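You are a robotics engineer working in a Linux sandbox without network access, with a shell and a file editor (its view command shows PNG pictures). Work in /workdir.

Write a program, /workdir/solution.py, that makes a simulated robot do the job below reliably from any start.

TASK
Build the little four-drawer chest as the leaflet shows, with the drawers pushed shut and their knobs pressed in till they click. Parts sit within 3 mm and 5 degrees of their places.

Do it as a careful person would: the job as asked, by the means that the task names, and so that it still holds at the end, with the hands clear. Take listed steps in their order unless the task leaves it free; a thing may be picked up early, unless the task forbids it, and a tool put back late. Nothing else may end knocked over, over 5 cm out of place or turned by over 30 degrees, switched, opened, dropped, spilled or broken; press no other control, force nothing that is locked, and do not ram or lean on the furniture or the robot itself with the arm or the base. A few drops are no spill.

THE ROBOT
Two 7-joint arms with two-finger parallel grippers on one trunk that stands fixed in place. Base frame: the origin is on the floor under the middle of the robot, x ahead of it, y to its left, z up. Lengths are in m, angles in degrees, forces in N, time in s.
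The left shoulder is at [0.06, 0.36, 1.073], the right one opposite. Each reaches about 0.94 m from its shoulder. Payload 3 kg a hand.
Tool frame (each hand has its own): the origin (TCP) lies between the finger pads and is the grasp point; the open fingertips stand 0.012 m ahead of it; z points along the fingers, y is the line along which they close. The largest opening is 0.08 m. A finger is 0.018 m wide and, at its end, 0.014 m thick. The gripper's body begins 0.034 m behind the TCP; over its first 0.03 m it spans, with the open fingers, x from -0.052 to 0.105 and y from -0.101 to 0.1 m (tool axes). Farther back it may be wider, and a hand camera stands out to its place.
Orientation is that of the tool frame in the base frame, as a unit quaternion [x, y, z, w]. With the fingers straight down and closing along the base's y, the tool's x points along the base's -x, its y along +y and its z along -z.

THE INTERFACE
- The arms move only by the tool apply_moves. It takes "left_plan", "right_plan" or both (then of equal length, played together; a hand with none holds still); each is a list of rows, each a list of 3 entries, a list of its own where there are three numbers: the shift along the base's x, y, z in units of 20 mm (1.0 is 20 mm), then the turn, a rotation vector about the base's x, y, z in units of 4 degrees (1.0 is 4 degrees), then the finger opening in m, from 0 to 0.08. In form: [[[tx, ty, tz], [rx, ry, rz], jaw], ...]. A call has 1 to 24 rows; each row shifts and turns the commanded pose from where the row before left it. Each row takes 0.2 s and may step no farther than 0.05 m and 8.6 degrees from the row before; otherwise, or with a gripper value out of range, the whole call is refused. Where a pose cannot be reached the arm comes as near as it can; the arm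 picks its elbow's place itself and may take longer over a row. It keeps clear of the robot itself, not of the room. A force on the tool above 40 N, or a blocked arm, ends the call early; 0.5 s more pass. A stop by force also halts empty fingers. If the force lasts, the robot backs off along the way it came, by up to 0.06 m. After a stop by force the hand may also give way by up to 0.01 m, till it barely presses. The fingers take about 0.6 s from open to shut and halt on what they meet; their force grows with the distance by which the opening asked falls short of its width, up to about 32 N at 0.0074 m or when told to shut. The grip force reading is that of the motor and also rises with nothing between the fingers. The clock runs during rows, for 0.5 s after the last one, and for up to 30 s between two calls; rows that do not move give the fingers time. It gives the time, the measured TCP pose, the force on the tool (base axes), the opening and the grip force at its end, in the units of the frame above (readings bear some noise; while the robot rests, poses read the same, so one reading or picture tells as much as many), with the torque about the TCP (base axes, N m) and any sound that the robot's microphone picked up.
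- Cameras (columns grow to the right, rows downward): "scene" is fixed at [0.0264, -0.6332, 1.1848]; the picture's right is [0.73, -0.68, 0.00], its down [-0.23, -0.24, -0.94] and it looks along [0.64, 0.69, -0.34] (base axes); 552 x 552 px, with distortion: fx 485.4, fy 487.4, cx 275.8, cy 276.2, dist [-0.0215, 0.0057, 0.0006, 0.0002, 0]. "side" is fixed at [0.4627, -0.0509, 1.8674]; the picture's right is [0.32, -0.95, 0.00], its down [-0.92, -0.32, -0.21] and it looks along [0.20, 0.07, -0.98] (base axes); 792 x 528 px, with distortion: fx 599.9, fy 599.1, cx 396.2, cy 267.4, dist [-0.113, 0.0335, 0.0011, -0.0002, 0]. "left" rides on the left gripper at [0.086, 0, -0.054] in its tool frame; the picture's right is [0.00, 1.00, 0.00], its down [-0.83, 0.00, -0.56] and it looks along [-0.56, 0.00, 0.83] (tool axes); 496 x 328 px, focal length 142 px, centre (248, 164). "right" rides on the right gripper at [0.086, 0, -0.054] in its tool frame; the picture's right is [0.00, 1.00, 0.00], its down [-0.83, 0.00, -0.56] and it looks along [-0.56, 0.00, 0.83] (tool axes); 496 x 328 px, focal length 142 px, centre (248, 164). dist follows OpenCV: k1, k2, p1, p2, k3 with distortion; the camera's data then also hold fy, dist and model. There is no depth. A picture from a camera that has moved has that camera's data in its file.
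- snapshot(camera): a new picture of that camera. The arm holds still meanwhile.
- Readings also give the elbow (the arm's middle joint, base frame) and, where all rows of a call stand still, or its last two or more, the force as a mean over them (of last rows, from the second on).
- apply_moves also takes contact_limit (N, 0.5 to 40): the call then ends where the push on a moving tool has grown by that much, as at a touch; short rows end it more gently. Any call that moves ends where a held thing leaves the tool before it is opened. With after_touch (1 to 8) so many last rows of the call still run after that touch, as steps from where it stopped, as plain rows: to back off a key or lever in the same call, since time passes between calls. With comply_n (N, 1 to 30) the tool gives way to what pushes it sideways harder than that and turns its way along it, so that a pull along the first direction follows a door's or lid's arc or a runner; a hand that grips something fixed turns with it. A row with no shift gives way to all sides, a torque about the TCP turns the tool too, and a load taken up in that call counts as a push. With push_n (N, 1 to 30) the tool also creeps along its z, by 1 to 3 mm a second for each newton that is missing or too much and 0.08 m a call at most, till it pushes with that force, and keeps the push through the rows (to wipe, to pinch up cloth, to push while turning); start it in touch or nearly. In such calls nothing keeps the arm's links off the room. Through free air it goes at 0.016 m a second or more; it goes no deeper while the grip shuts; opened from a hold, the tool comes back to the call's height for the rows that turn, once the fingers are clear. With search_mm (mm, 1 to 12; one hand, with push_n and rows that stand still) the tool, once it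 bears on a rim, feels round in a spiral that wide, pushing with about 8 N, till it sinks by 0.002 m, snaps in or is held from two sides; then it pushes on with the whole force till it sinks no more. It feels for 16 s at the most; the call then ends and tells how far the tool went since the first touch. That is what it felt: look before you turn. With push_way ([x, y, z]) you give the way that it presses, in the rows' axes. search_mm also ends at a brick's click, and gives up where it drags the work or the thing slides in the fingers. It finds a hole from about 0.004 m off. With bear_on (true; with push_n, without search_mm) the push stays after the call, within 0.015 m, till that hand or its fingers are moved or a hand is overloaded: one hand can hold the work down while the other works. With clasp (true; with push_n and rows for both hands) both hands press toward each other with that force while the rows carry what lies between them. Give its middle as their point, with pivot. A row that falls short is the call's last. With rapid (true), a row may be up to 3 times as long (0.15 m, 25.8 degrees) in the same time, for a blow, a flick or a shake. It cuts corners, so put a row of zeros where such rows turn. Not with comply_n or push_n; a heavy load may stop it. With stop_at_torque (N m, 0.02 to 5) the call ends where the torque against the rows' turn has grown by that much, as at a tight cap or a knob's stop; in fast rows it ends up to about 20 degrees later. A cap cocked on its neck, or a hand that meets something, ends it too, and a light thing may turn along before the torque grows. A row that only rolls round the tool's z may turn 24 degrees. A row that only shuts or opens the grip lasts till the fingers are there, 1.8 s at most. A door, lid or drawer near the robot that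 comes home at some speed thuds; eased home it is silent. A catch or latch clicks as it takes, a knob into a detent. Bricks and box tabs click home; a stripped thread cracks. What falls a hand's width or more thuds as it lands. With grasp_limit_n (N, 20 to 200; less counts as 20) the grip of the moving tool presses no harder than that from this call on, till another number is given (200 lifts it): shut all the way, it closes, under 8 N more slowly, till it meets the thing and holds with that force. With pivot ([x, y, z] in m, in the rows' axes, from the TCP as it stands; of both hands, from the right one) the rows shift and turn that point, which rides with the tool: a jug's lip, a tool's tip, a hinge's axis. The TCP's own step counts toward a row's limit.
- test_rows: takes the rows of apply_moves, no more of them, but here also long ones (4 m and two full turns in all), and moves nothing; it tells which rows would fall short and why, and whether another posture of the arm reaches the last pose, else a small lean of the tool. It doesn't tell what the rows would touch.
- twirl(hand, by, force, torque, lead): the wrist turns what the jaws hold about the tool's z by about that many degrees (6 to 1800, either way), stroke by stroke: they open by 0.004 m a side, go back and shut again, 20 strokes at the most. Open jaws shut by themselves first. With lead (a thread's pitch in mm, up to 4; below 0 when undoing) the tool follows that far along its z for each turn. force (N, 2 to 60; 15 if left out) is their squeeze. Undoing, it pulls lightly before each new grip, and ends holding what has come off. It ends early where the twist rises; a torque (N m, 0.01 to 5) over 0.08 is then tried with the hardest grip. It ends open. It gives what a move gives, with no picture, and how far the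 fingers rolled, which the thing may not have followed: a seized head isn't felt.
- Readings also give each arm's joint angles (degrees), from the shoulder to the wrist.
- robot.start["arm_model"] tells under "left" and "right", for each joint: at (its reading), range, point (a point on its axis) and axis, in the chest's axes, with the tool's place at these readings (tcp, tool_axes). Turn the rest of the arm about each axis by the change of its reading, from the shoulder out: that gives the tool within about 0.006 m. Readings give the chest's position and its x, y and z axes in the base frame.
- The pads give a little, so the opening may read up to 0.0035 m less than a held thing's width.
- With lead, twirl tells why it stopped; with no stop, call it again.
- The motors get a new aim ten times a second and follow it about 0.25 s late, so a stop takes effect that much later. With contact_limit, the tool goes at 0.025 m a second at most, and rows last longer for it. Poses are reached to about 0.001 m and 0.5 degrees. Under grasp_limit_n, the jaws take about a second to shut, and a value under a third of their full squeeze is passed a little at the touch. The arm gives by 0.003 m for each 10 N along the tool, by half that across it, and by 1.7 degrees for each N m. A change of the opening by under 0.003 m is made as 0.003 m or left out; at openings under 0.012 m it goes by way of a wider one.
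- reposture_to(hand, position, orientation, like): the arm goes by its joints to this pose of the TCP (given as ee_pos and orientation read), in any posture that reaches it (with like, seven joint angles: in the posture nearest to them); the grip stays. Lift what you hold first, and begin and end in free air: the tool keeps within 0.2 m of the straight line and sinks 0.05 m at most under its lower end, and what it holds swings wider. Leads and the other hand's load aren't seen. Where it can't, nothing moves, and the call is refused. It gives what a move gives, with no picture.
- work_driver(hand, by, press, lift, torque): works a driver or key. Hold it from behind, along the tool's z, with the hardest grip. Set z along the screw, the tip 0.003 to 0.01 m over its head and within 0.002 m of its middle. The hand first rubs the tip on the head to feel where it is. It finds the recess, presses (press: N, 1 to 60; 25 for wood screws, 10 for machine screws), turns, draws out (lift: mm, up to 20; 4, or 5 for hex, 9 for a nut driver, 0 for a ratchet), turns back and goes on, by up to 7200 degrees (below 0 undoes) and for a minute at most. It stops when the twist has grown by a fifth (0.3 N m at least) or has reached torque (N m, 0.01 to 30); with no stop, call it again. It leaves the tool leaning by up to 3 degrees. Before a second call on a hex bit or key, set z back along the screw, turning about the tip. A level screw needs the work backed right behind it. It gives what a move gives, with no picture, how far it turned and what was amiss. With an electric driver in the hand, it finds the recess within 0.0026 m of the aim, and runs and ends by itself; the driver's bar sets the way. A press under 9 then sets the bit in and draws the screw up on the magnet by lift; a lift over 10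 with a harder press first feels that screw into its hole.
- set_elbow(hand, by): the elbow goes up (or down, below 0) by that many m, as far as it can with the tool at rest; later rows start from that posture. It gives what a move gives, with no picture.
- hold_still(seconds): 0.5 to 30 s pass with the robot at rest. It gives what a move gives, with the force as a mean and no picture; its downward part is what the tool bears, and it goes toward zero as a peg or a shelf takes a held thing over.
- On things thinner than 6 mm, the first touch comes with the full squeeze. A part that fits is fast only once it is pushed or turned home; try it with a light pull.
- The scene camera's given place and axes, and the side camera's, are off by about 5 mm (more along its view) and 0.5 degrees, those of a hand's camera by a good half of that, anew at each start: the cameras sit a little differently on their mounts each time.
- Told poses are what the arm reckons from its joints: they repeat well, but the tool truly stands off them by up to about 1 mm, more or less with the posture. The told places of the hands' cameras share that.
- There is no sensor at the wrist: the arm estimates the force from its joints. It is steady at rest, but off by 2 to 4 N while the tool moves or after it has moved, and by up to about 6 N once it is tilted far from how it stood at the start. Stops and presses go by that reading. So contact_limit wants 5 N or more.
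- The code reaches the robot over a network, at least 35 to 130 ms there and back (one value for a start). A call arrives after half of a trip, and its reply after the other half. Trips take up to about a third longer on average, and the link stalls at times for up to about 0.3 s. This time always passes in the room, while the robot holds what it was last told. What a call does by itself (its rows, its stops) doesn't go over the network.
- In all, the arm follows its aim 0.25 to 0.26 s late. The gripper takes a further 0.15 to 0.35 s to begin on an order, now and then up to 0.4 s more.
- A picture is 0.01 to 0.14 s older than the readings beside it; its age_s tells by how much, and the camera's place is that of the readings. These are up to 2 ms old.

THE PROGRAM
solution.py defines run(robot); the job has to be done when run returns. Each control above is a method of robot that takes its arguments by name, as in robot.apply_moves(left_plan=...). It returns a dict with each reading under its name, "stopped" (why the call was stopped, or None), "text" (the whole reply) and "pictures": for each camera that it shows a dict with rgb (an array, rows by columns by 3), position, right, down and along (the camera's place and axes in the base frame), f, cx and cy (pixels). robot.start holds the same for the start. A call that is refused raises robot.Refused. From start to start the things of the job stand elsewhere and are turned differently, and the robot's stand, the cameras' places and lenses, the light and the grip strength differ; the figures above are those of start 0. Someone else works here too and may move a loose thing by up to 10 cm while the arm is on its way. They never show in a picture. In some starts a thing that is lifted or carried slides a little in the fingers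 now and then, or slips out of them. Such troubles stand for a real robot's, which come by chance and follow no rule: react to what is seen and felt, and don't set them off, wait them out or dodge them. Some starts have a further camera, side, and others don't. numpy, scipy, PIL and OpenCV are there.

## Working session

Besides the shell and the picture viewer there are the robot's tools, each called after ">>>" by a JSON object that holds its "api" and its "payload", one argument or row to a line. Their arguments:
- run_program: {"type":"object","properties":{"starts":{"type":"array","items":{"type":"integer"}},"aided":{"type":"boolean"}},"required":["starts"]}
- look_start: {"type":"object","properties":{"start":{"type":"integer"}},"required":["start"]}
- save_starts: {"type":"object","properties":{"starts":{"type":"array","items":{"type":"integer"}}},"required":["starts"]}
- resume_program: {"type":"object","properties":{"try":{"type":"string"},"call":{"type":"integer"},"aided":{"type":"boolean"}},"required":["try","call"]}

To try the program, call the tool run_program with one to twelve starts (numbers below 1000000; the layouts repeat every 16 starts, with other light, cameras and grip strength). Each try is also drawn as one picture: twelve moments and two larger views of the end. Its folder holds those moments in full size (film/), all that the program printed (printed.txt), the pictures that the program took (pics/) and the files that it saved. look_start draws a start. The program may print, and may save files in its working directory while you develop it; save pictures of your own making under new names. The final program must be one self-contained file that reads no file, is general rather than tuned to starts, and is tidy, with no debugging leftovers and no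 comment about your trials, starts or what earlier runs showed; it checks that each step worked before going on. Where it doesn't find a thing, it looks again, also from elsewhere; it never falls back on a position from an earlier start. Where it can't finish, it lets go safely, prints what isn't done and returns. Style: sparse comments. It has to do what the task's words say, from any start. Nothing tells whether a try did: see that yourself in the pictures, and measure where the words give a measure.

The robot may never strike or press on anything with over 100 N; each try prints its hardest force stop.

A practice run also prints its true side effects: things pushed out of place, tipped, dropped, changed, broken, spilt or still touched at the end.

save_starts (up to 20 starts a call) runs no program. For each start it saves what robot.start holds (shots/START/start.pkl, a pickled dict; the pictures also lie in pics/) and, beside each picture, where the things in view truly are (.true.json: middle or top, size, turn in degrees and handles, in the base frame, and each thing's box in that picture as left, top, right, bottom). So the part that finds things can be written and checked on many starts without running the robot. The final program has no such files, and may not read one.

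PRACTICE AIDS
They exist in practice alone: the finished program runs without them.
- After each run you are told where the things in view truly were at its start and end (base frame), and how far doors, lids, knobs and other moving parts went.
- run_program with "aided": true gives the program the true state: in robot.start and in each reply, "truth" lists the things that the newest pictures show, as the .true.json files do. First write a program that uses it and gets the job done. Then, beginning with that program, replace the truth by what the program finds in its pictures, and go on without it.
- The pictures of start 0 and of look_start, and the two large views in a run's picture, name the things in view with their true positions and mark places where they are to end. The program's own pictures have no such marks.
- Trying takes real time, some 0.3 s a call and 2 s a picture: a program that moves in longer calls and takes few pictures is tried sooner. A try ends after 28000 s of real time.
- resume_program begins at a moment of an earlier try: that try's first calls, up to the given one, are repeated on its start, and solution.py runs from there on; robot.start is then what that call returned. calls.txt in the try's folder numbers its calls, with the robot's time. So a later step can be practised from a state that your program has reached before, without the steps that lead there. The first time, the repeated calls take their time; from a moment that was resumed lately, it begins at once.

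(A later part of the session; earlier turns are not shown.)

View /tmp/a.png

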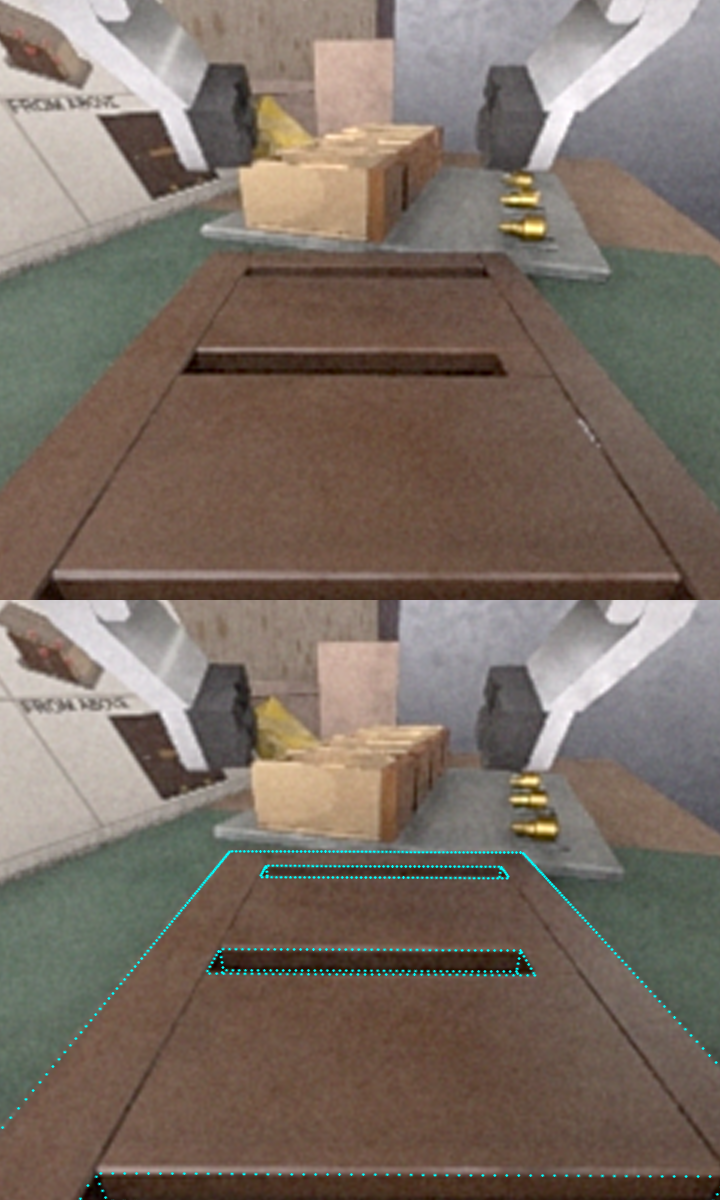

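```bash
cd /workdir && wc -l src/* && cat src/a_base.py src/b_shapes.py src/c_parts.py
```

```text
   77 src/a_base.py
  120 src/b_shapes.py
   25 src/c_parts.py
  259 src/d_vision.py
  111 src/d_visionb.py
   46 src/e_kin.py
  165 src/f_arm.py
  169 src/g_world.py
  157 src/h_mover.py
   83 src/i_seer.py
  200 src/j_handler.py
  333 src/k_job.py
 1745 total
"""Builds the four-drawer chest. Parts are found by fitting their edges to the hand cameras' pictures."""
import copy
import functools
import itertools
import re
from collections import namedtuple

import cv2
import numpy as np
from scipy import fft, ndimage
from scipy.spatial import cKDTree
from scipy.spatial.transform import Rotation

MM = 0.001
UP = np.array([0.0, 0.0, 1.0])
HANDS = ("left", "right")


# ---------------------------------------------------------------- frames

def frame(p=(0, 0, 0), R=None):
    T = np.eye(4)
    T[:3, 3] = p
    if R is not None:
        T[:3, :3] = R
    return T


def mm(x, y, z):
    return frame(np.array([x, y, z]) * MM)


def turn(axis, degrees):
    return frame(R=Rotation.from_euler(axis, degrees, degrees=True).as_matrix())


def inv(T):
    return frame(-T[:3, :3].T @ T[:3, 3], T[:3, :3].T)


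def move(T, points):
    return np.asarray(points) @ T[:3, :3].T + T[:3, 3]


def shifted(T, d):
    return frame(d) @ T


def nudged(T, step):
    """T shifted by step[:3] and turned about its own origin by step[3:], in its parent's axes."""
    return frame(T[:3, 3] + step[:3], Rotation.from_rotvec(step[3:]).as_matrix() @ T[:3, :3])


def between(A, B):
    return np.r_[B[:3, 3] - A[:3, 3], Rotation.from_matrix(B[:3, :3] @ A[:3, :3].T).as_rotvec()]


def apart(A, B):
    d = between(A, B)
    return np.linalg.norm(d[:3]), np.degrees(np.linalg.norm(d[3:]))


def yaw_of(T):
    return np.degrees(np.arctan2(T[1, 0], T[0, 0]))


def flat(x, y, z, yaw):
    return frame((x, y, z)) @ turn("z", yaw)


def wrap(degrees):
    return (degrees + 180) % 360 - 180


def unit(v):
    return v / np.maximum(np.linalg.norm(v, axis=-1, keepdims=True), 1e-12)


# ---------------------------------------------------------------- shapes

class Shape:
    """Boxes (x0, x1, y0, y1, z0, z1), rods and hole rims (axis, centre, radius[, half length]), bare lines. In mm."""

    def __init__(self, boxes=(), rods=(), holes=(), wires=(), step=2.0):
        self.given_rods, self.given_holes = rods, holes
        self.boxes = np.array(boxes, float).reshape(-1, 3, 2) * MM
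        self.rods = [(a, np.array(c) * MM, r * MM, h * MM) for a, c, r, h in rods]
        lines = self._box_edges(step * MM)
        for axis, centre, radius, half in self.rods:
            for sign in (-1, 1):
                end = np.eye(3)[axis] * sign
                lines.append(self._ring(axis, centre + end * half, radius, end, 1))
        for axis, centre, radius in holes:
            centre, side = np.array(centre) * MM, np.eye(3)[axis]
            out = -side if self.holds(centre[None] + side * 2e-4)[0] else side
            lines.append(self._ring(axis, centre, radius * MM, out, 0))
        for a, b in np.array(wires) * MM:
            lines.append((np.linspace(a, b, 8), np.tile(unit(b - a), (8, 1)), np.zeros((8, 3))))
        self.points, self.tangents, self.outward = (np.vstack([l[i] for l in lines]) for i in range(3))
        self.line = np.concatenate([np.full(len(l[0]), i) for i, l in enumerate(lines)])
        self.low, self.high = self.points.min(0), self.points.max(0)
        halves = [(c, np.where(np.arange(3) == a, h, r)) for a, c, r, h in self.rods]
        self.solids = np.vstack([self.boxes] + [np.c_[c - h, c + h][None] for c, h in halves])
        self.middle, self.radius = (self.low + self.high) / 2, np.linalg.norm(self.high - self.low) / 2

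    @staticmethod
    def _ring(axis, centre, radius, end, bulge):
        a = np.linspace(0, 2 * np.pi, 24, endpoint=False)[:, None]
        u, v = np.eye(3)[(axis + 1) % 3], np.eye(3)[(axis + 2) % 3]
        radial = np.cos(a) * u + np.sin(a) * v
        return centre + radius * radial, np.cos(a) * v - np.sin(a) * u, end + bulge * radial

    def _box_edges(self, step):
        spans = {}
        for box, axis in itertools.product(self.boxes, range(3)):
            for a, b in itertools.product(box[(axis + 1) % 3], box[(axis + 2) % 3]):
                spans.setdefault((axis, round(a, 6), round(b, 6)), []).extend(box[axis])
        lines = []
        for (axis, a, b), ends in spans.items():
            t, u, v = np.eye(3)[[axis, (axis + 1) % 3, (axis + 2) % 3]]
            count = max(1, int(round((max(ends) - min(ends)) / step)))
            along = min(ends) + (np.arange(count) + 0.503) / count * (max(ends) - min(ends))
            points = along[:, None] * t + a * u + b * v
            corners = np.array([u + v, u - v, v - u, -u - v])
            filled = np.array([self.holds(points + 5e-5 * c) for c in corners]).T
            keep = filled.sum(1) % 2 == 1
            if keep.any():
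                lines.append((points[keep], np.tile(t, (keep.sum(), 1)), -(filled @ corners)[keep]))
        return lines

    def holds(self, points):
        p = points[:, None]
        return ((p > self.boxes[..., 0]) & (p < self.boxes[..., 1])).all(2).any(1)

    def near(self, points, margin):
        p = points[((points > self.low - margin) & (points < self.high + margin)).all(1)][:, None]
        return ((p > self.solids[..., 0] - margin) & (p < self.solids[..., 1] + margin)).all(2).any()

    def distance(self, points):
        """From points to the shape's bounding box."""
        return np.linalg.norm(points - np.clip(points, self.low, self.high), axis=-1)

    def outline(self, eye):
        """Edge samples as seen from eye: the fixed ones and the rods' two sides."""
        parts = [(self.points, self.tangents, self.outward, self.line)]
        for i, (axis, centre, radius, half) in enumerate(self.rods):
            t = np.eye(3)[axis]
            across = (eye - centre) * (1 - t)
            lean = min(radius / np.linalg.norm(across), 1.0)
            along = np.linspace(-half, half, max(3, int(2 * half / MM)))[1:-1, None] * t
            for sign in (-1, 1):
                out = lean * unit(across) + sign * np.sqrt(1 - lean ** 2) * np.cross(t, unit(across))
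                parts.append((centre + radius * out + along, np.tile(t, (len(along), 1)),
                              np.tile(out, (len(along), 1)), np.full(len(along), 900 + 2 * i + (sign > 0))))
        return [np.concatenate(column) for column in zip(*parts)]

    def hides(self, eye, points):
        hidden = boxes_hide(self.boxes, eye, points)
        for axis, centre, radius, half in self.rods:
            side = np.arange(3) != axis
            o, d = eye - centre, points - eye + 1e-12
            a, b = (d[:, side] ** 2).sum(1), d[:, side] @ o[side]
            root = np.sqrt(np.maximum(b * b - a * (o[side] @ o[side] - radius ** 2), 0))
            caps = (np.array([[-half], [half]]) - o[axis]) / d[:, axis]
            near, far = np.maximum((-b - root) / a, caps.min(0)), np.minimum((root - b) / a, caps.max(0))
            hidden |= (near < far) & (near < 1) & (far > 0)
        return hidden


def boxes_hide(boxes, eye, points):
    t = (boxes[None] - eye[:, None]) / (points - eye + 1e-12)[:, None, :, None]
    near, far = np.minimum(t[..., 0], t[..., 1]).max(2), np.maximum(t[..., 0], t[..., 1]).min(2)
    return ((near < far) & (near < 1) & (far > 0)).any(1)


def touch(a, A, b, B, margin=0.0):
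    """Whether shape a at pose A comes within margin of shape b at pose B."""
    X = inv(A) @ B
    if a.distance(move(X, b.middle)) > b.radius + 2 * abs(margin):
        return False
    return a.near(move(X, b.points), margin) or b.near(move(inv(X), a.points), margin)


def mirrored(boxes):
    return [(-b[1], -b[0]) + tuple(b[2:]) for b in boxes]


def joined(members, step=2.0):
    """One shape of several, each given with a pose that is square to the axes."""
    boxes, rods, holes = [], [], []
    for shape, T in members:
        boxes += [np.sort(move(T, box.T), 0).T.ravel().round(6) / MM for box in shape.boxes]
        for kept, given in ((rods, shape.given_rods), (holes, shape.given_holes)):
            kept += [(np.abs(T[:3, axis]).argmax(), move(T, np.array(centre) * MM) / MM, *sizes)
                     for axis, centre, *sizes in given]
    return Shape(boxes, rods, holes, step=step)


# Parts in their own axes: x to the right as seen from the chest's front, y to the back, z up from the foot.
PITCH = 67.3
SLOT_WALLS = [(6.25, PITCH - 6.25, -50.25, 56.25, 14, 22), (PITCH + 6.25, 92, -50.25, 56.25, 14, 22)]
PLINTH = Shape([(-92, 92, -72, 72, 0, 14), (-92, 92, -72, -50.25, 14, 22), (-92, 92, 56.25, 72, 14, 22),
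                (-6.25, 6.25, 43.25, 56.25, 14, 22)] + SLOT_WALLS + mirrored(SLOT_WALLS))
SIDE_BOXES = [(-6, 6, -53, 41, 0, 104), (-6, 1, 41, 47.6, 0, 104), (-6, 6, 47.6, 53, 0, 104), (6, 12, -50, 40, 54, 59)]
LEFT_SIDE = Shape(SIDE_BOXES, holes=[(2, (0, -3, 104), 4.25)])
RIGHT_SIDE = Shape(mirrored(SIDE_BOXES), holes=[(2, (0, -3, 104), 4.25)])
MIDDLE = Shape([(-6, 6, -46.5, 46.5, 0, 104), (-12, 12, -43.5, 46.5, 54, 59)])
BACK = Shape([(-65.5, 65.5, -3, 3, 0, 95.5)])
DOWEL = Shape(rods=[(2, (0, 0, 15), 4, 13.9), (2, (0, 0, 15), 2.9, 15)])
TOP = Shape([(-86, 86, -60, 60, 0, 14)], rods=[(0, (0, 0, 31), 7, 39)],
            holes=[(2, (-PITCH, 0, 14), 4.25), (2, (PITCH, 0, 14), 4.25)])
DRAWER_WALL = [(22.5, 27, -37.5, 46.5, 0, 43.5)]
DRAWER = Shape([(-27, 27, -46.5, -37.5, 0, 43.5), (-22.5, 22.5, 42, 46.5, 0, 40.5), (-22.5, 22.5, -37.5, 42, 0, 4)]
               + DRAWER_WALL + mirrored(DRAWER_WALL), holes=[(1, (0, -46.5, 22), 3)])
KNOB = Shape(rods=[(1, (0, -6.7, 0), 9, 6), (1, (0, 2.3, 0), 5, 3), (1, (0, 9, 0), 3, 3.7)])

RAILS = [(x + a, x + b, -123, -44, 9, 35) for x in (-99, -34, 31.5) for a, b in ((-12, -6.5), (6.5, 12))]
RACK = Shape([(-144, 145, -155, 155, 0, 9), (94, 130, 30, 130, 9, 21), (98, 103, -115, -25, 9, 35.5),
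              (109.6, 114.6, -115, -25, 9, 35.5)] + RAILS, step=4)
BOARD = Shape([(-138, 138, -123.5, 123.5, 0, 9)], step=4)
BENCH = Shape([(-25, 600, -650, 650, -40, 0)], step=8)
COLUMNS = (-109.5, -36.5, 36.5, 109.5)
```

```bash
cd /workdir && cat src/d_vision.py src/d_visionb.py src/e_kin.py
```

```text
# ---------------------------------------------------------------- vision

MOUNT = frame((0.086, 0, -0.054), np.array([[0, 1, 0], [-0.8269, 0, -0.5624], [-0.5624, 0, 0.8269]]).T)
BODY_ROW = 268
FINGER_LINES = [((10.6, 2, 7.9), (10.6, 13, 7.9)), ((10.6, 8, -3.7), (10.6, 8, 5.9)),
                ((10.6, 13.1, -3.7), (10.6, 13.4, 5.9)), ((10.8, 16.6, -9.7), (11.7, 23.5, -22.2)),
                ((7.6, 8, -5.7), (-5.4, 8, -5.7)), ((-8.4, 3, -5.7), (-8.4, 8, -5.7))]


class Thing:
    """A part and its pose: in the base frame, or in the tool frame of the hand that holds it."""

    def __init__(self, name, shape, pose=None, hand=None):
        self.name, self.shape, self.pose, self.hand = name, shape, pose, hand
        self.match, self.count = 0.0, 0


class Eye:
    """A hand's camera; its mount is refined from what it sees."""

    def __init__(self, hand):
        self.hand, self.pose = hand, MOUNT.copy()


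class View:
    def __init__(self, picture, eye, jaw, other_tool=None):
        self.eye, self.jaw = eye, jaw
        self.rgb = np.asarray(picture["rgb"], np.float32)
        self.rgb = self.rgb * (100 / max(self.rgb[:BODY_ROW].mean(), 20)) ** 0.5
        axes = np.array([picture[k] for k in ("right", "down", "along")]).T
        self.tool = frame(picture["position"], Rotation.from_matrix(axes).as_matrix()) @ inv(MOUNT)
        self.tools = {hand: self.tool if hand == eye.hand else other_tool for hand in HANDS}
        self.f, self.centre = picture["f"], np.array([picture["cx"], picture["cy"]]) - 0.5
        j = jaw / 2 / MM
        finger = [(-10.5, 10.5, j, j + 16, -12, 13), (-12, 12, j + 2, j + 29, -60, -9)]
        self.fingers = np.array(finger + [(a, b, -d, -c, e, f) for a, b, c, d, e, f in finger]).reshape(-1, 3, 2) * MM

    @property
    def camera(self):
        return self.tool @ self.eye.pose

    def edge_map(self):
        return cv2.GaussianBlur(edge_map(self.rgb), (0, 0), 0.7)

    def parent(self, thing):
        return self.tools[thing.hand] if thing.hand else np.eye(4)

    def placed(self, thing):
        return self.parent(thing) @ thing.pose

    def project(self, points):
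        c = move(inv(self.camera), points)
        return c[..., :2] / np.maximum(c[..., 2:], 1e-3) * self.f + self.centre

    def onto_level(self, pixels, z):
        pixels = np.atleast_2d(pixels)
        rays = np.c_[(pixels - self.centre) / self.f, np.ones(len(pixels))] @ self.camera[:3, :3].T
        origin = self.camera[:3, 3]
        return origin + rays * (z - origin[2]) / np.minimum(rays[:, 2:], -1e-3)

    def sees(self, points, things=(), border=4):
        u, v = self.project(points).T
        seen = (u > border) & (u < self.rgb.shape[1] - 1 - border) & (v > border) & (v < BODY_ROW)
        origin = self.camera[:3, 3]
        seen[seen] = ~boxes_hide(self.fingers, self.eye.pose[:3, 3], move(inv(self.tool), points[seen]))
        for thing in things:
            if thing.pose is None or not seen.any():
                continue
            back = inv(self.placed(thing))
            eye, local = move(back, origin), move(back, points[seen])
            bounds = np.c_[thing.shape.low, thing.shape.high][None]
            hidden = boxes_hide(bounds, eye, local)
            if hidden.any():
                hidden[hidden] = thing.shape.hides(eye, local[hidden])
                seen[seen] = ~hidden
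        return seen

    def sample(self, pixels, image=None):
        pixels = pixels.astype(np.float32)
        return cv2.remap(self.rgb if image is None else image, pixels[..., 0], pixels[..., 1], cv2.INTER_CUBIC,
                         borderMode=cv2.BORDER_REPLICATE)

    def edges(self, thing, scene=(), crowd=2.0):
        """The visible edge samples of a thing: own points, pixels, pixel normals, line numbers and axes (3: none)."""
        T = self.placed(thing)
        points, tangents, outward, line = thing.shape.outline(move(inv(T), self.camera[:3, 3]))
        keep = self.sees(move(T, points + 1e-4 * outward), [thing] + [s for s in scene if s is not thing])
        points, tangents, line = points[keep], tangents[keep], line[keep]
        pixels = self.project(move(T, points))
        step = self.project(move(T, points + MM * tangents)) - pixels
        normals = unit(step)[:, ::-1] * [1, -1]
        keep = np.linalg.norm(step, axis=1) > 0.1
        if crowd and len(pixels) > 1:
            i, j = cKDTree(pixels).query_pairs(crowd + 1.5, output_type="ndarray").T
            gap = np.abs(((pixels[i] - pixels[j]) * normals[i]).sum(1))
            clash = (line[i] != line[j]) & (gap < crowd) & (np.abs((normals[i] * normals[j]).sum(1)) > 0.9)
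            keep[i[clash]] = keep[j[clash]] = False
        way = np.where(np.abs(tangents).max(1) > 0.999, np.abs(tangents).argmax(1), 3)
        return points[keep], pixels[keep], normals[keep], line[keep], way[keep]

    def find_edges(self, pixels, normals, line, reach):
        """For each sample, the offset along its normal to the likeliest picture edge, and that edge's strength."""
        offsets = np.arange(-np.ceil(reach) - 1.5, np.ceil(reach) + 1.6, 0.5)
        grid = pixels[:, None] + offsets[None, :, None] * normals[:, None]
        along = normals[:, None, ::-1] * [1, -1]
        profile = sum(self.sample(grid + s * along) for s in (-1, 0, 1)) / 3
        slope = (profile[:, 2:] - profile[:, :-2]) / (0.5 + profile.mean((1, 2), keepdims=True) / 200)
        total, count = slope.copy(), np.ones(len(slope))
        for k in (1, 2):
            same = (line[k:] == line[:-k]) & (np.linalg.norm(pixels[k:] - pixels[:-k], axis=1) < 7)
            for here, there in ((slice(k, None), slice(None, -k)), (slice(None, -k), slice(k, None))):
                total[here] += slope[there] * same[:, None, None]
                count[here] += same
        size = np.linalg.norm(total, axis=2) / count[:, None]
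        before, peak, after = size[:, :-2], size[:, 1:-1], size[:, 2:]
        offsets = offsets[2:-2]
        merit = np.where((peak > before) & (peak >= after), peak ** 0.7 * np.exp(-(offsets / reach) ** 2), 0)
        rows, best = np.arange(len(size)), merit.argmax(1)
        a, b, c = before[rows, best], peak[rows, best], after[rows, best]
        offset = offsets[best] + np.clip(0.25 * (c - a) / np.maximum(2 * b - a - c, 1e-6), -0.25, 0.25)
        return offset, np.where(merit[rows, best] > 0, b, 0)


def edge_map(image):
    """Edges as vectors: their length is the strength, up to 1, their angle twice that of the gradient."""
    soft = cv2.GaussianBlur(image, (0, 0), 0.6)
    gx, gy = (cv2.Sobel(soft, -1, dx, 1 - dx, scale=1 / 8) for dx in (1, 0))
    size = np.sqrt((gx * gx + gy * gy).sum(2)) + 1e-6
    scale = size * (size + 7 + soft.mean(2) / 14)
    return np.dstack([(gx * gx - gy * gy).sum(2), 2 * (gx * gy).sum(2)]) / scale[..., None]


def doubled(normals):
    return np.c_[normals[:, 0] ** 2 - normals[:, 1] ** 2, 2 * normals[:, 0] * normals[:, 1]]


def sigmas(x, y, z, rx, ry, rz):
    return np.r_[np.array([x, y, z]) * MM, np.radians([rx, ry, rz])]


ON_BENCH = sigmas(20, 20, 0, 0, 0, 10)


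def fit(views, free, scene=(), reaches=(5, 3, 2, 1.5, 1.2), fixed=()):
    """Refines the poses of the things and eyes in free ({item: sigmas of its first guess}) from the views' edges."""
    items = list(free)
    things = [t for t in items if isinstance(t, Thing)] + list(fixed)
    scene = list(dict.fromkeys(things + list(scene)))
    first = [item.pose.copy() for item in items]
    spread = np.concatenate([free[item] for item in items])
    prior = 1 / np.maximum(spread, 1e-8) ** 2
    for reach in reaches:
        found = []
        for view, thing in itertools.product(views, things):
            points, pixels, normals, line, way = view.edges(thing, scene)
            if len(points):
                offset, strength = view.find_edges(pixels, normals, line, reach)
                spacing = np.linalg.norm(np.gradient(pixels, axis=0), axis=1) if len(pixels) > 1 else 1
                weight = np.clip((strength - 3) / 15, 0, 1) * np.clip(spacing / 3, 0.1, 1)
                weight /= 1 + 0.13 * np.bincount(line, weight)[line]  # the samples of a line share part of their error
                target, worth = pixels + offset[:, None] * normals, np.bincount(line)[line] ** -0.5
                found.append((view, thing, points, target, normals, weight, strength, way, worth))
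        for scale in (reach * 0.6, reach * 0.4, reach * 0.3):
            H = np.diag(prior)
            g = prior * np.concatenate([between(T, item.pose) for T, item in zip(first, items)])
            for view, thing, points, target, normals, weight, *_ in found:
                error, blocks = edge_errors(view, thing, points, target, normals)
                J = np.hstack([blocks.get(item, np.zeros((len(error), 6))) for item in items])
                w = weight / (1 + (error / scale) ** 2) ** 2 / 0.7 ** 2
                H += J.T @ (J * w[:, None])
                g += J.T @ (w * error)
            for item, step in zip(items, np.linalg.solve(H, -g).reshape(-1, 6)):
                item.pose = nudged(item.pose, step)
    for thing in things:
        grade(thing, [f for f in found if f[1] is thing])
    return np.sqrt(np.diag(np.linalg.inv(H))).reshape(-1, 6)


def grade(thing, found):
    """Sets a thing's match: the share of its edges that show, with most weight on the way they show least in."""
    thing.match, thing.count = 0.0, sum(len(f[2]) for f in found)
    if found:
        hits = np.concatenate([(np.abs(edge_errors(*f[:5])[0]) < 0.7) & (f[6] > 6) for f in found])
        ways, worth = (np.concatenate([f[i] for f in found]) for i in (7, 8))
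        shown, whole = np.bincount(ways, hits * worth), np.bincount(ways, worth)
        telling = whole > 0.08 * whole.sum()
        thing.match = float(2 * shown.sum() / whole.sum() + (shown[telling] / whole[telling]).min()) / 3


def edge_errors(view, thing, points, target, normals):
    T, camera = view.placed(thing), view.camera
    world = move(T, points)
    c = move(inv(camera), world)
    ray = c[:, :2] / c[:, 2:]
    error = ((ray * view.f + view.centre - target) * normals).sum(1)
    slope = (np.c_[normals, -(normals * ray).sum(1)] * view.f / c[:, 2:]) @ camera[:3, :3].T
    R, Q = view.parent(thing)[:3, :3], view.tool[:3, :3]
    return error, {thing: np.c_[slope @ R, np.cross(world - T[:3, 3], slope) @ R],
                   view.eye: -np.c_[slope @ Q, np.cross(world - camera[:3, 3], slope) @ Q]}


def guesses(views, thing, spread, scene=(), count=3, tries=3000):
    """The few distinct poses within spread of the thing's own whose edges fall best on those of the views."""
    steps = np.random.default_rng(0).uniform(-1, 1, (tries, 6)) * spread
    steps[0] = 0
    turns, score = Rotation.from_rotvec(steps[:, 3:]).as_matrix() @ thing.pose[:3, :3], np.zeros(tries)
    for view in views:
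        points, _, normals, line, _ = view.edges(thing, scene, crowd=0)
        if len(points):
            worth = np.cumsum(np.bincount(line)[line] ** -0.5)
            some = np.searchsorted(worth, np.linspace(0, worth[-1], 150))
            placed = points[some] @ turns.transpose(0, 2, 1) + (thing.pose[:3, 3] + steps[:, :3])[:, None]
            found = view.sample(view.project(move(view.parent(thing), placed)), view.edge_map)
            score += (found * doubled(normals[some])).sum((1, 2)) * worth[-1]
    size, best = thing.shape.radius, []
    while len(best) < count and score.max() > -np.inf:
        best.append(steps[score.argmax()])
        score[np.linalg.norm((steps - best[-1]) * [1, 1, 1, size, size, size], axis=1) < 3 * MM] = -np.inf
    return [nudged(thing.pose, step) for step in best]


def best_fit(views, thing, poses, spread, scene=(), reaches=(3, 2, 1.2)):
    """Fits the thing from each of the poses and keeps the outcome that matches best."""
    outcomes = []
    for thing.pose in poses:
        fit(views, {thing: spread}, scene, reaches)
        outcomes.append((thing.match, thing.count, thing.pose))
    thing.match, thing.count, thing.pose = max(outcomes, key=lambda o: o[0] * o[1] / (o[1] + 10))
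    return thing.match


def locate(views, thing, spread, scene=(), count=3):
    return best_fit(views, thing, guesses(views, thing, spread, scene, count), spread / 2, scene)


def refine(view, thing, near, spreads, scene):
    """Fits the thing where it is thought to be; a pose within one of the spreads has to match clearly better."""
    before = thing.pose
    outcomes = [(best_fit([view], thing, [before], near, scene), 0, thing.pose)]
    for spread in spreads:
        if max(match for match, *_ in outcomes) < 0.85:
            thing.pose = before
            starts = guesses([view], thing, spread, scene)
            outcomes.append((best_fit([view], thing, starts, near, scene), 0.05 + 0.05 * len(outcomes), thing.pose))
    thing.match, _, thing.pose = max(outcomes, key=lambda o: o[0] - o[1])
    return thing.match


def calibrate_on_fingers(view):
    """Sets the camera's place on its hand from where the fingertips show in the picture."""
    wires = [np.add(line, (0, view.jaw / 2 / MM, 0)) * (1, side, 1) for line in FINGER_LINES for side in (-1, 1)]
    fingers, bare = Thing("fingers", Shape(wires=wires), np.eye(4), view.eye.hand), copy.copy(view)
    bare.fingers = view.fingers[:0]
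    starts = guesses([bare], fingers, sigmas(9, 9, 9, 0, 0, 0), tries=8000)
    if best_fit([bare], fingers, starts, sigmas(3, 3, 3, 0, 0, 0)) > 0.4:
        view.eye.pose = inv(fingers.pose) @ view.eye.pose
    return fingers.match


# ---------------------------------------------------------------- searching the bench

class Chart:
    """Views laid onto level planes over a stretch (x0, x1, y0, y1) of a frame."""

    def __init__(self, views, origin, stretch, cell=2 * MM, scene=()):
        self.views, self.origin, self.cell, self.scene = views, origin, cell, scene
        self.corner = np.array([stretch[0], stretch[2]])
        self.size = (int((stretch[1] - stretch[0]) / cell) // 4 * 4, int((stretch[3] - stretch[2]) / cell) // 4 * 4)
        self.layers = {}

    def points(self, cells, z):
        cells = np.reshape(cells, (-1, 2))
        return move(self.origin, np.c_[self.corner + cells * self.cell, np.full(len(cells), z)])

    def laid(self, view, z, image=None):
        """The view's picture on the plane, and per cell a weight that grows with its sharpness."""
        c = move(inv(view.camera), self.points([(0, 1), (1, 0), (0, 0)], z))
        lens = np.array([[view.f, 0, view.centre[0]], [0, view.f, view.centre[1]], [0, 0, 1]])
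        picture = cv2.warpPerspective(view.rgb if image is None else image, lens @ (c - [c[2], c[2], 0 * c[2]]).T,
                                      self.size[::-1], flags=cv2.INTER_LINEAR | cv2.WARP_INVERSE_MAP)
        coarse = np.mgrid[1.5:self.size[0]:4, 1.5:self.size[1]:4].transpose(1, 2, 0)
        points = self.points(coarse, z)
        ray = view.camera[:3, 3] - points
        weight = view.sees(points, self.scene, 8) * (np.maximum(ray[:, 2], 0) / (ray ** 2).sum(1)) ** 3
        return picture, cv2.resize(weight.reshape(coarse.shape[:2]).astype(np.float32), self.size[::-1])

    def blend(self, z, feature, floor=10.0):
        total = count = 0
        for view in self.views:
            picture, weight = self.laid(view, z)
            total, count = total + feature(picture) * weight[..., None], count + weight[..., None]
        return total / (count + floor)

    def spectrum(self, z):
        level = int(round(z / (2 * MM)))
        if level not in self.layers:
            edges = cv2.GaussianBlur(self.blend(level * 2 * MM, edge_map), (0, 0), 0.7)
            self.layers[level] = fft.fft2(-edges[..., 0] + 1j * edges[..., 1], self.padded)
        return self.layers[level]

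    @property
    def padded(self):
        return tuple(fft.next_fast_len(n + 60) for n in self.size)

    def scan(self, shape, rest, yaws, count):
        """The best places (score, pose) for a shape that lies as rest tells, by its upper edges."""
        eye = move(inv(rest), UP * 10)
        points, tangents, outward, _ = shape.outline(eye)
        keep = ~shape.hides(eye, points + 2e-4 * outward) & (np.abs(tangents @ rest[2, :3]) < 0.5)
        keep &= outward @ rest[2, :3] > -0.1
        points, normals = move(rest, points[keep]), tangents[keep] @ rest[:2, :3].T
        bins = np.round((points[:, 2] - points[:, 2].max()) / (7 * MM))
        groups = [bins == b for b in np.unique(bins) if (bins == b).mean() > 0.12]
        spots, angles = points[:, 0] + 1j * points[:, 1], -(normals[:, 0] + 1j * normals[:, 1]) ** 2
        best, best_yaw = np.full(self.size, -1.0), np.zeros(self.size)
        for yaw in yaws:
            spin, product = np.exp(1j * np.radians(yaw)), 0
            for group in groups:
                cells, stamp = spots[group] * spin / self.cell, np.zeros(self.padded, np.complex64)
                np.add.at(stamp, (np.round(cells.real).astype(int), np.round(cells.imag).astype(int)),
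                          angles[group] * spin ** 2)
                product = product + self.spectrum(np.median(points[group, 2])) * fft.fft2(stamp).conj()
            score = fft.ifft2(product).real[:self.size[0], :self.size[1]] / sum(g.sum() for g in groups)
            best_yaw[score > best] = yaw
            best = np.maximum(best, score)
        return [(best[i, j], frame(self.points((i, j), 0)[0], self.origin[:3, :3]) @ turn("z", best_yaw[i, j]) @ rest)
                for i, j in peaks(best, 9, count)]


def peaks(score, width, count):
    cells = np.argwhere((score == ndimage.maximum_filter(score, width)) & (score > 0))
    return cells[np.argsort(-score[tuple(cells.T)])[:count]]


def greenness(rgb):
    r, g, b = np.log(cv2.GaussianBlur(rgb, (0, 0), 0.8) + 5).transpose(2, 0, 1)
    signs = [(2 * g - r - b - 0.1) / 0.12, (g - r + 0.04) / 0.06, (g - b) / 0.04, (g - 3.6) / 0.3]
    return np.clip(np.min(signs, 0), 0, 1)[..., None]


def find_mat(views, z):
    """The frame at the middle of the mat's front edge, x pointing into the bench; None if no mat shows."""
    chart = Chart(views, np.eye(4), (-0.1, 1.3, -1.1, 1.1), 5 * MM)
    green = ndimage.binary_opening(chart.blend(z, greenness, 0.3)[..., 0] > 0.5)
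    labels, _ = ndimage.label(ndimage.binary_dilation(green, iterations=5))
    sizes = np.bincount(labels[green], minlength=1)
    if sizes.max() * chart.cell ** 2 < 0.01:
        return None
    points = chart.points(np.argwhere(green & (labels == sizes.argmax())), z)
    bearing, options = np.degrees(np.arctan2(*points.mean(0)[1::-1])), []
    for yaw in bearing + np.arange(-40, 40.1, 0.5):
        x, y, _ = move(turn("z", -yaw), points).T
        front = np.percentile(x, 0.3)
        middle = np.percentile(y, [1, 99]).mean()
        options.append((np.exp((front - np.maximum(x, front)) / 0.02).sum(), turn("z", yaw) @ frame((front, middle, z))))
    return max(options, key=lambda o: o[0])[1]


def bench_height(views, mat):
    """The level at which the views agree best on the mat's outline."""
    chart = Chart(views, mat, (-0.2, 0.5, -0.4, 0.4), 4 * MM)
    outlines = [greenness(view.rgb)[..., 0] for view in views]
    levels, scores = np.arange(-0.15, 0.15, 4 * MM), []
    for z in levels:
        laid = [chart.laid(view, z, outline) for view, outline in zip(views, outlines)]
        maps = np.array([(g - cv2.GaussianBlur(g, (0, 0), 2)) * (w > 1) for g, w in laid])
        scores.append((maps.sum(0) ** 2).sum() / ((maps ** 2).sum() + 1e-6))
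    return mat[2, 3] + levels[np.argmax(scores)]

# ---------------------------------------------------------------- kinematics

class Chain:
    """An arm's joints, from the robot's own arm model."""

    def __init__(self, model, chest):
        self.points = move(chest, np.array(model["point"]))
        self.axes = unit(np.array(model["axis"])) @ chest[:3, :3].T
        self.zero = np.radians(model["at"])
        self.limits = np.radians(model["range"])
        self.tool = chest @ frame(model["tcp"], Rotation.from_matrix(np.array(model["tool_axes"]).T).as_matrix())
        self.shoulder = self.points[1]
        self.cross = np.array([np.cross(np.eye(3), a) for a in self.axes])

    def forward(self, q):
        """For postures (n, 7) in radians: the tool's axes and place, and each joint's point and axis."""
        R, p = np.tile(np.eye(3), (len(q), 1, 1)), np.zeros((len(q), 3))
        points, axes = [], []
        for point, axis, K, a in zip(self.points, self.axes, self.cross, (q - self.zero).T[..., None, None]):
            points.append(R @ point + p)
            axes.append(R @ axis)
            R = R @ (np.eye(3) + np.sin(a) * K + (1 - np.cos(a)) * (K @ K))
            p = points[-1] - R @ point
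        return R @ self.tool[:3, :3], R @ self.tool[:3, 3] + p, np.stack(points, 1), np.stack(axes, 1)

    def solve(self, T, q, rounds):
        """Postures near q (n, 7) that reach T, eased off the joints' limits, and which of them do."""
        low, high = self.limits[:, 0] + 0.45, self.limits[:, 1] - 0.45
        for left in range(rounds, -7, -1):
            R, p, points, axes = self.forward(q)
            error = np.c_[T[:3, 3] - p, 0.3 * Rotation.from_matrix(T[:3, :3] @ R.transpose(0, 2, 1)).as_rotvec()]
            size = np.linalg.norm(error, axis=1)
            if left == -6 or left < 3 and ((size < 1e-3) | (size > 0.02)).all():
                return q, size < 2e-3, points
            J = np.concatenate([np.cross(axes, p[:, None] - points), 0.3 * axes], 2)
            ease = 0.1 * (np.clip(q, low, high) - q - 0.1 * q * (np.arange(7) == 2))[:, None] * (left > 2)
            error = error * np.minimum(1, 0.12 / (size + 1e-9))[:, None] - (ease @ J)[:, 0]
            step = J @ np.linalg.solve(J.transpose(0, 2, 1) @ J + 2e-4 * np.eye(6), error[..., None])
            q = np.clip(q + step[..., 0] + ease[:, 0], *self.limits.T)

    def margin(self, q):
        """Degrees left to the nearest joint limit or to the stretched elbow."""
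        return np.degrees(np.minimum(np.minimum(q - self.limits[:, 0], self.limits[:, 1] - q).min(1),
                                     q[:, 3] - np.radians(27)))
```

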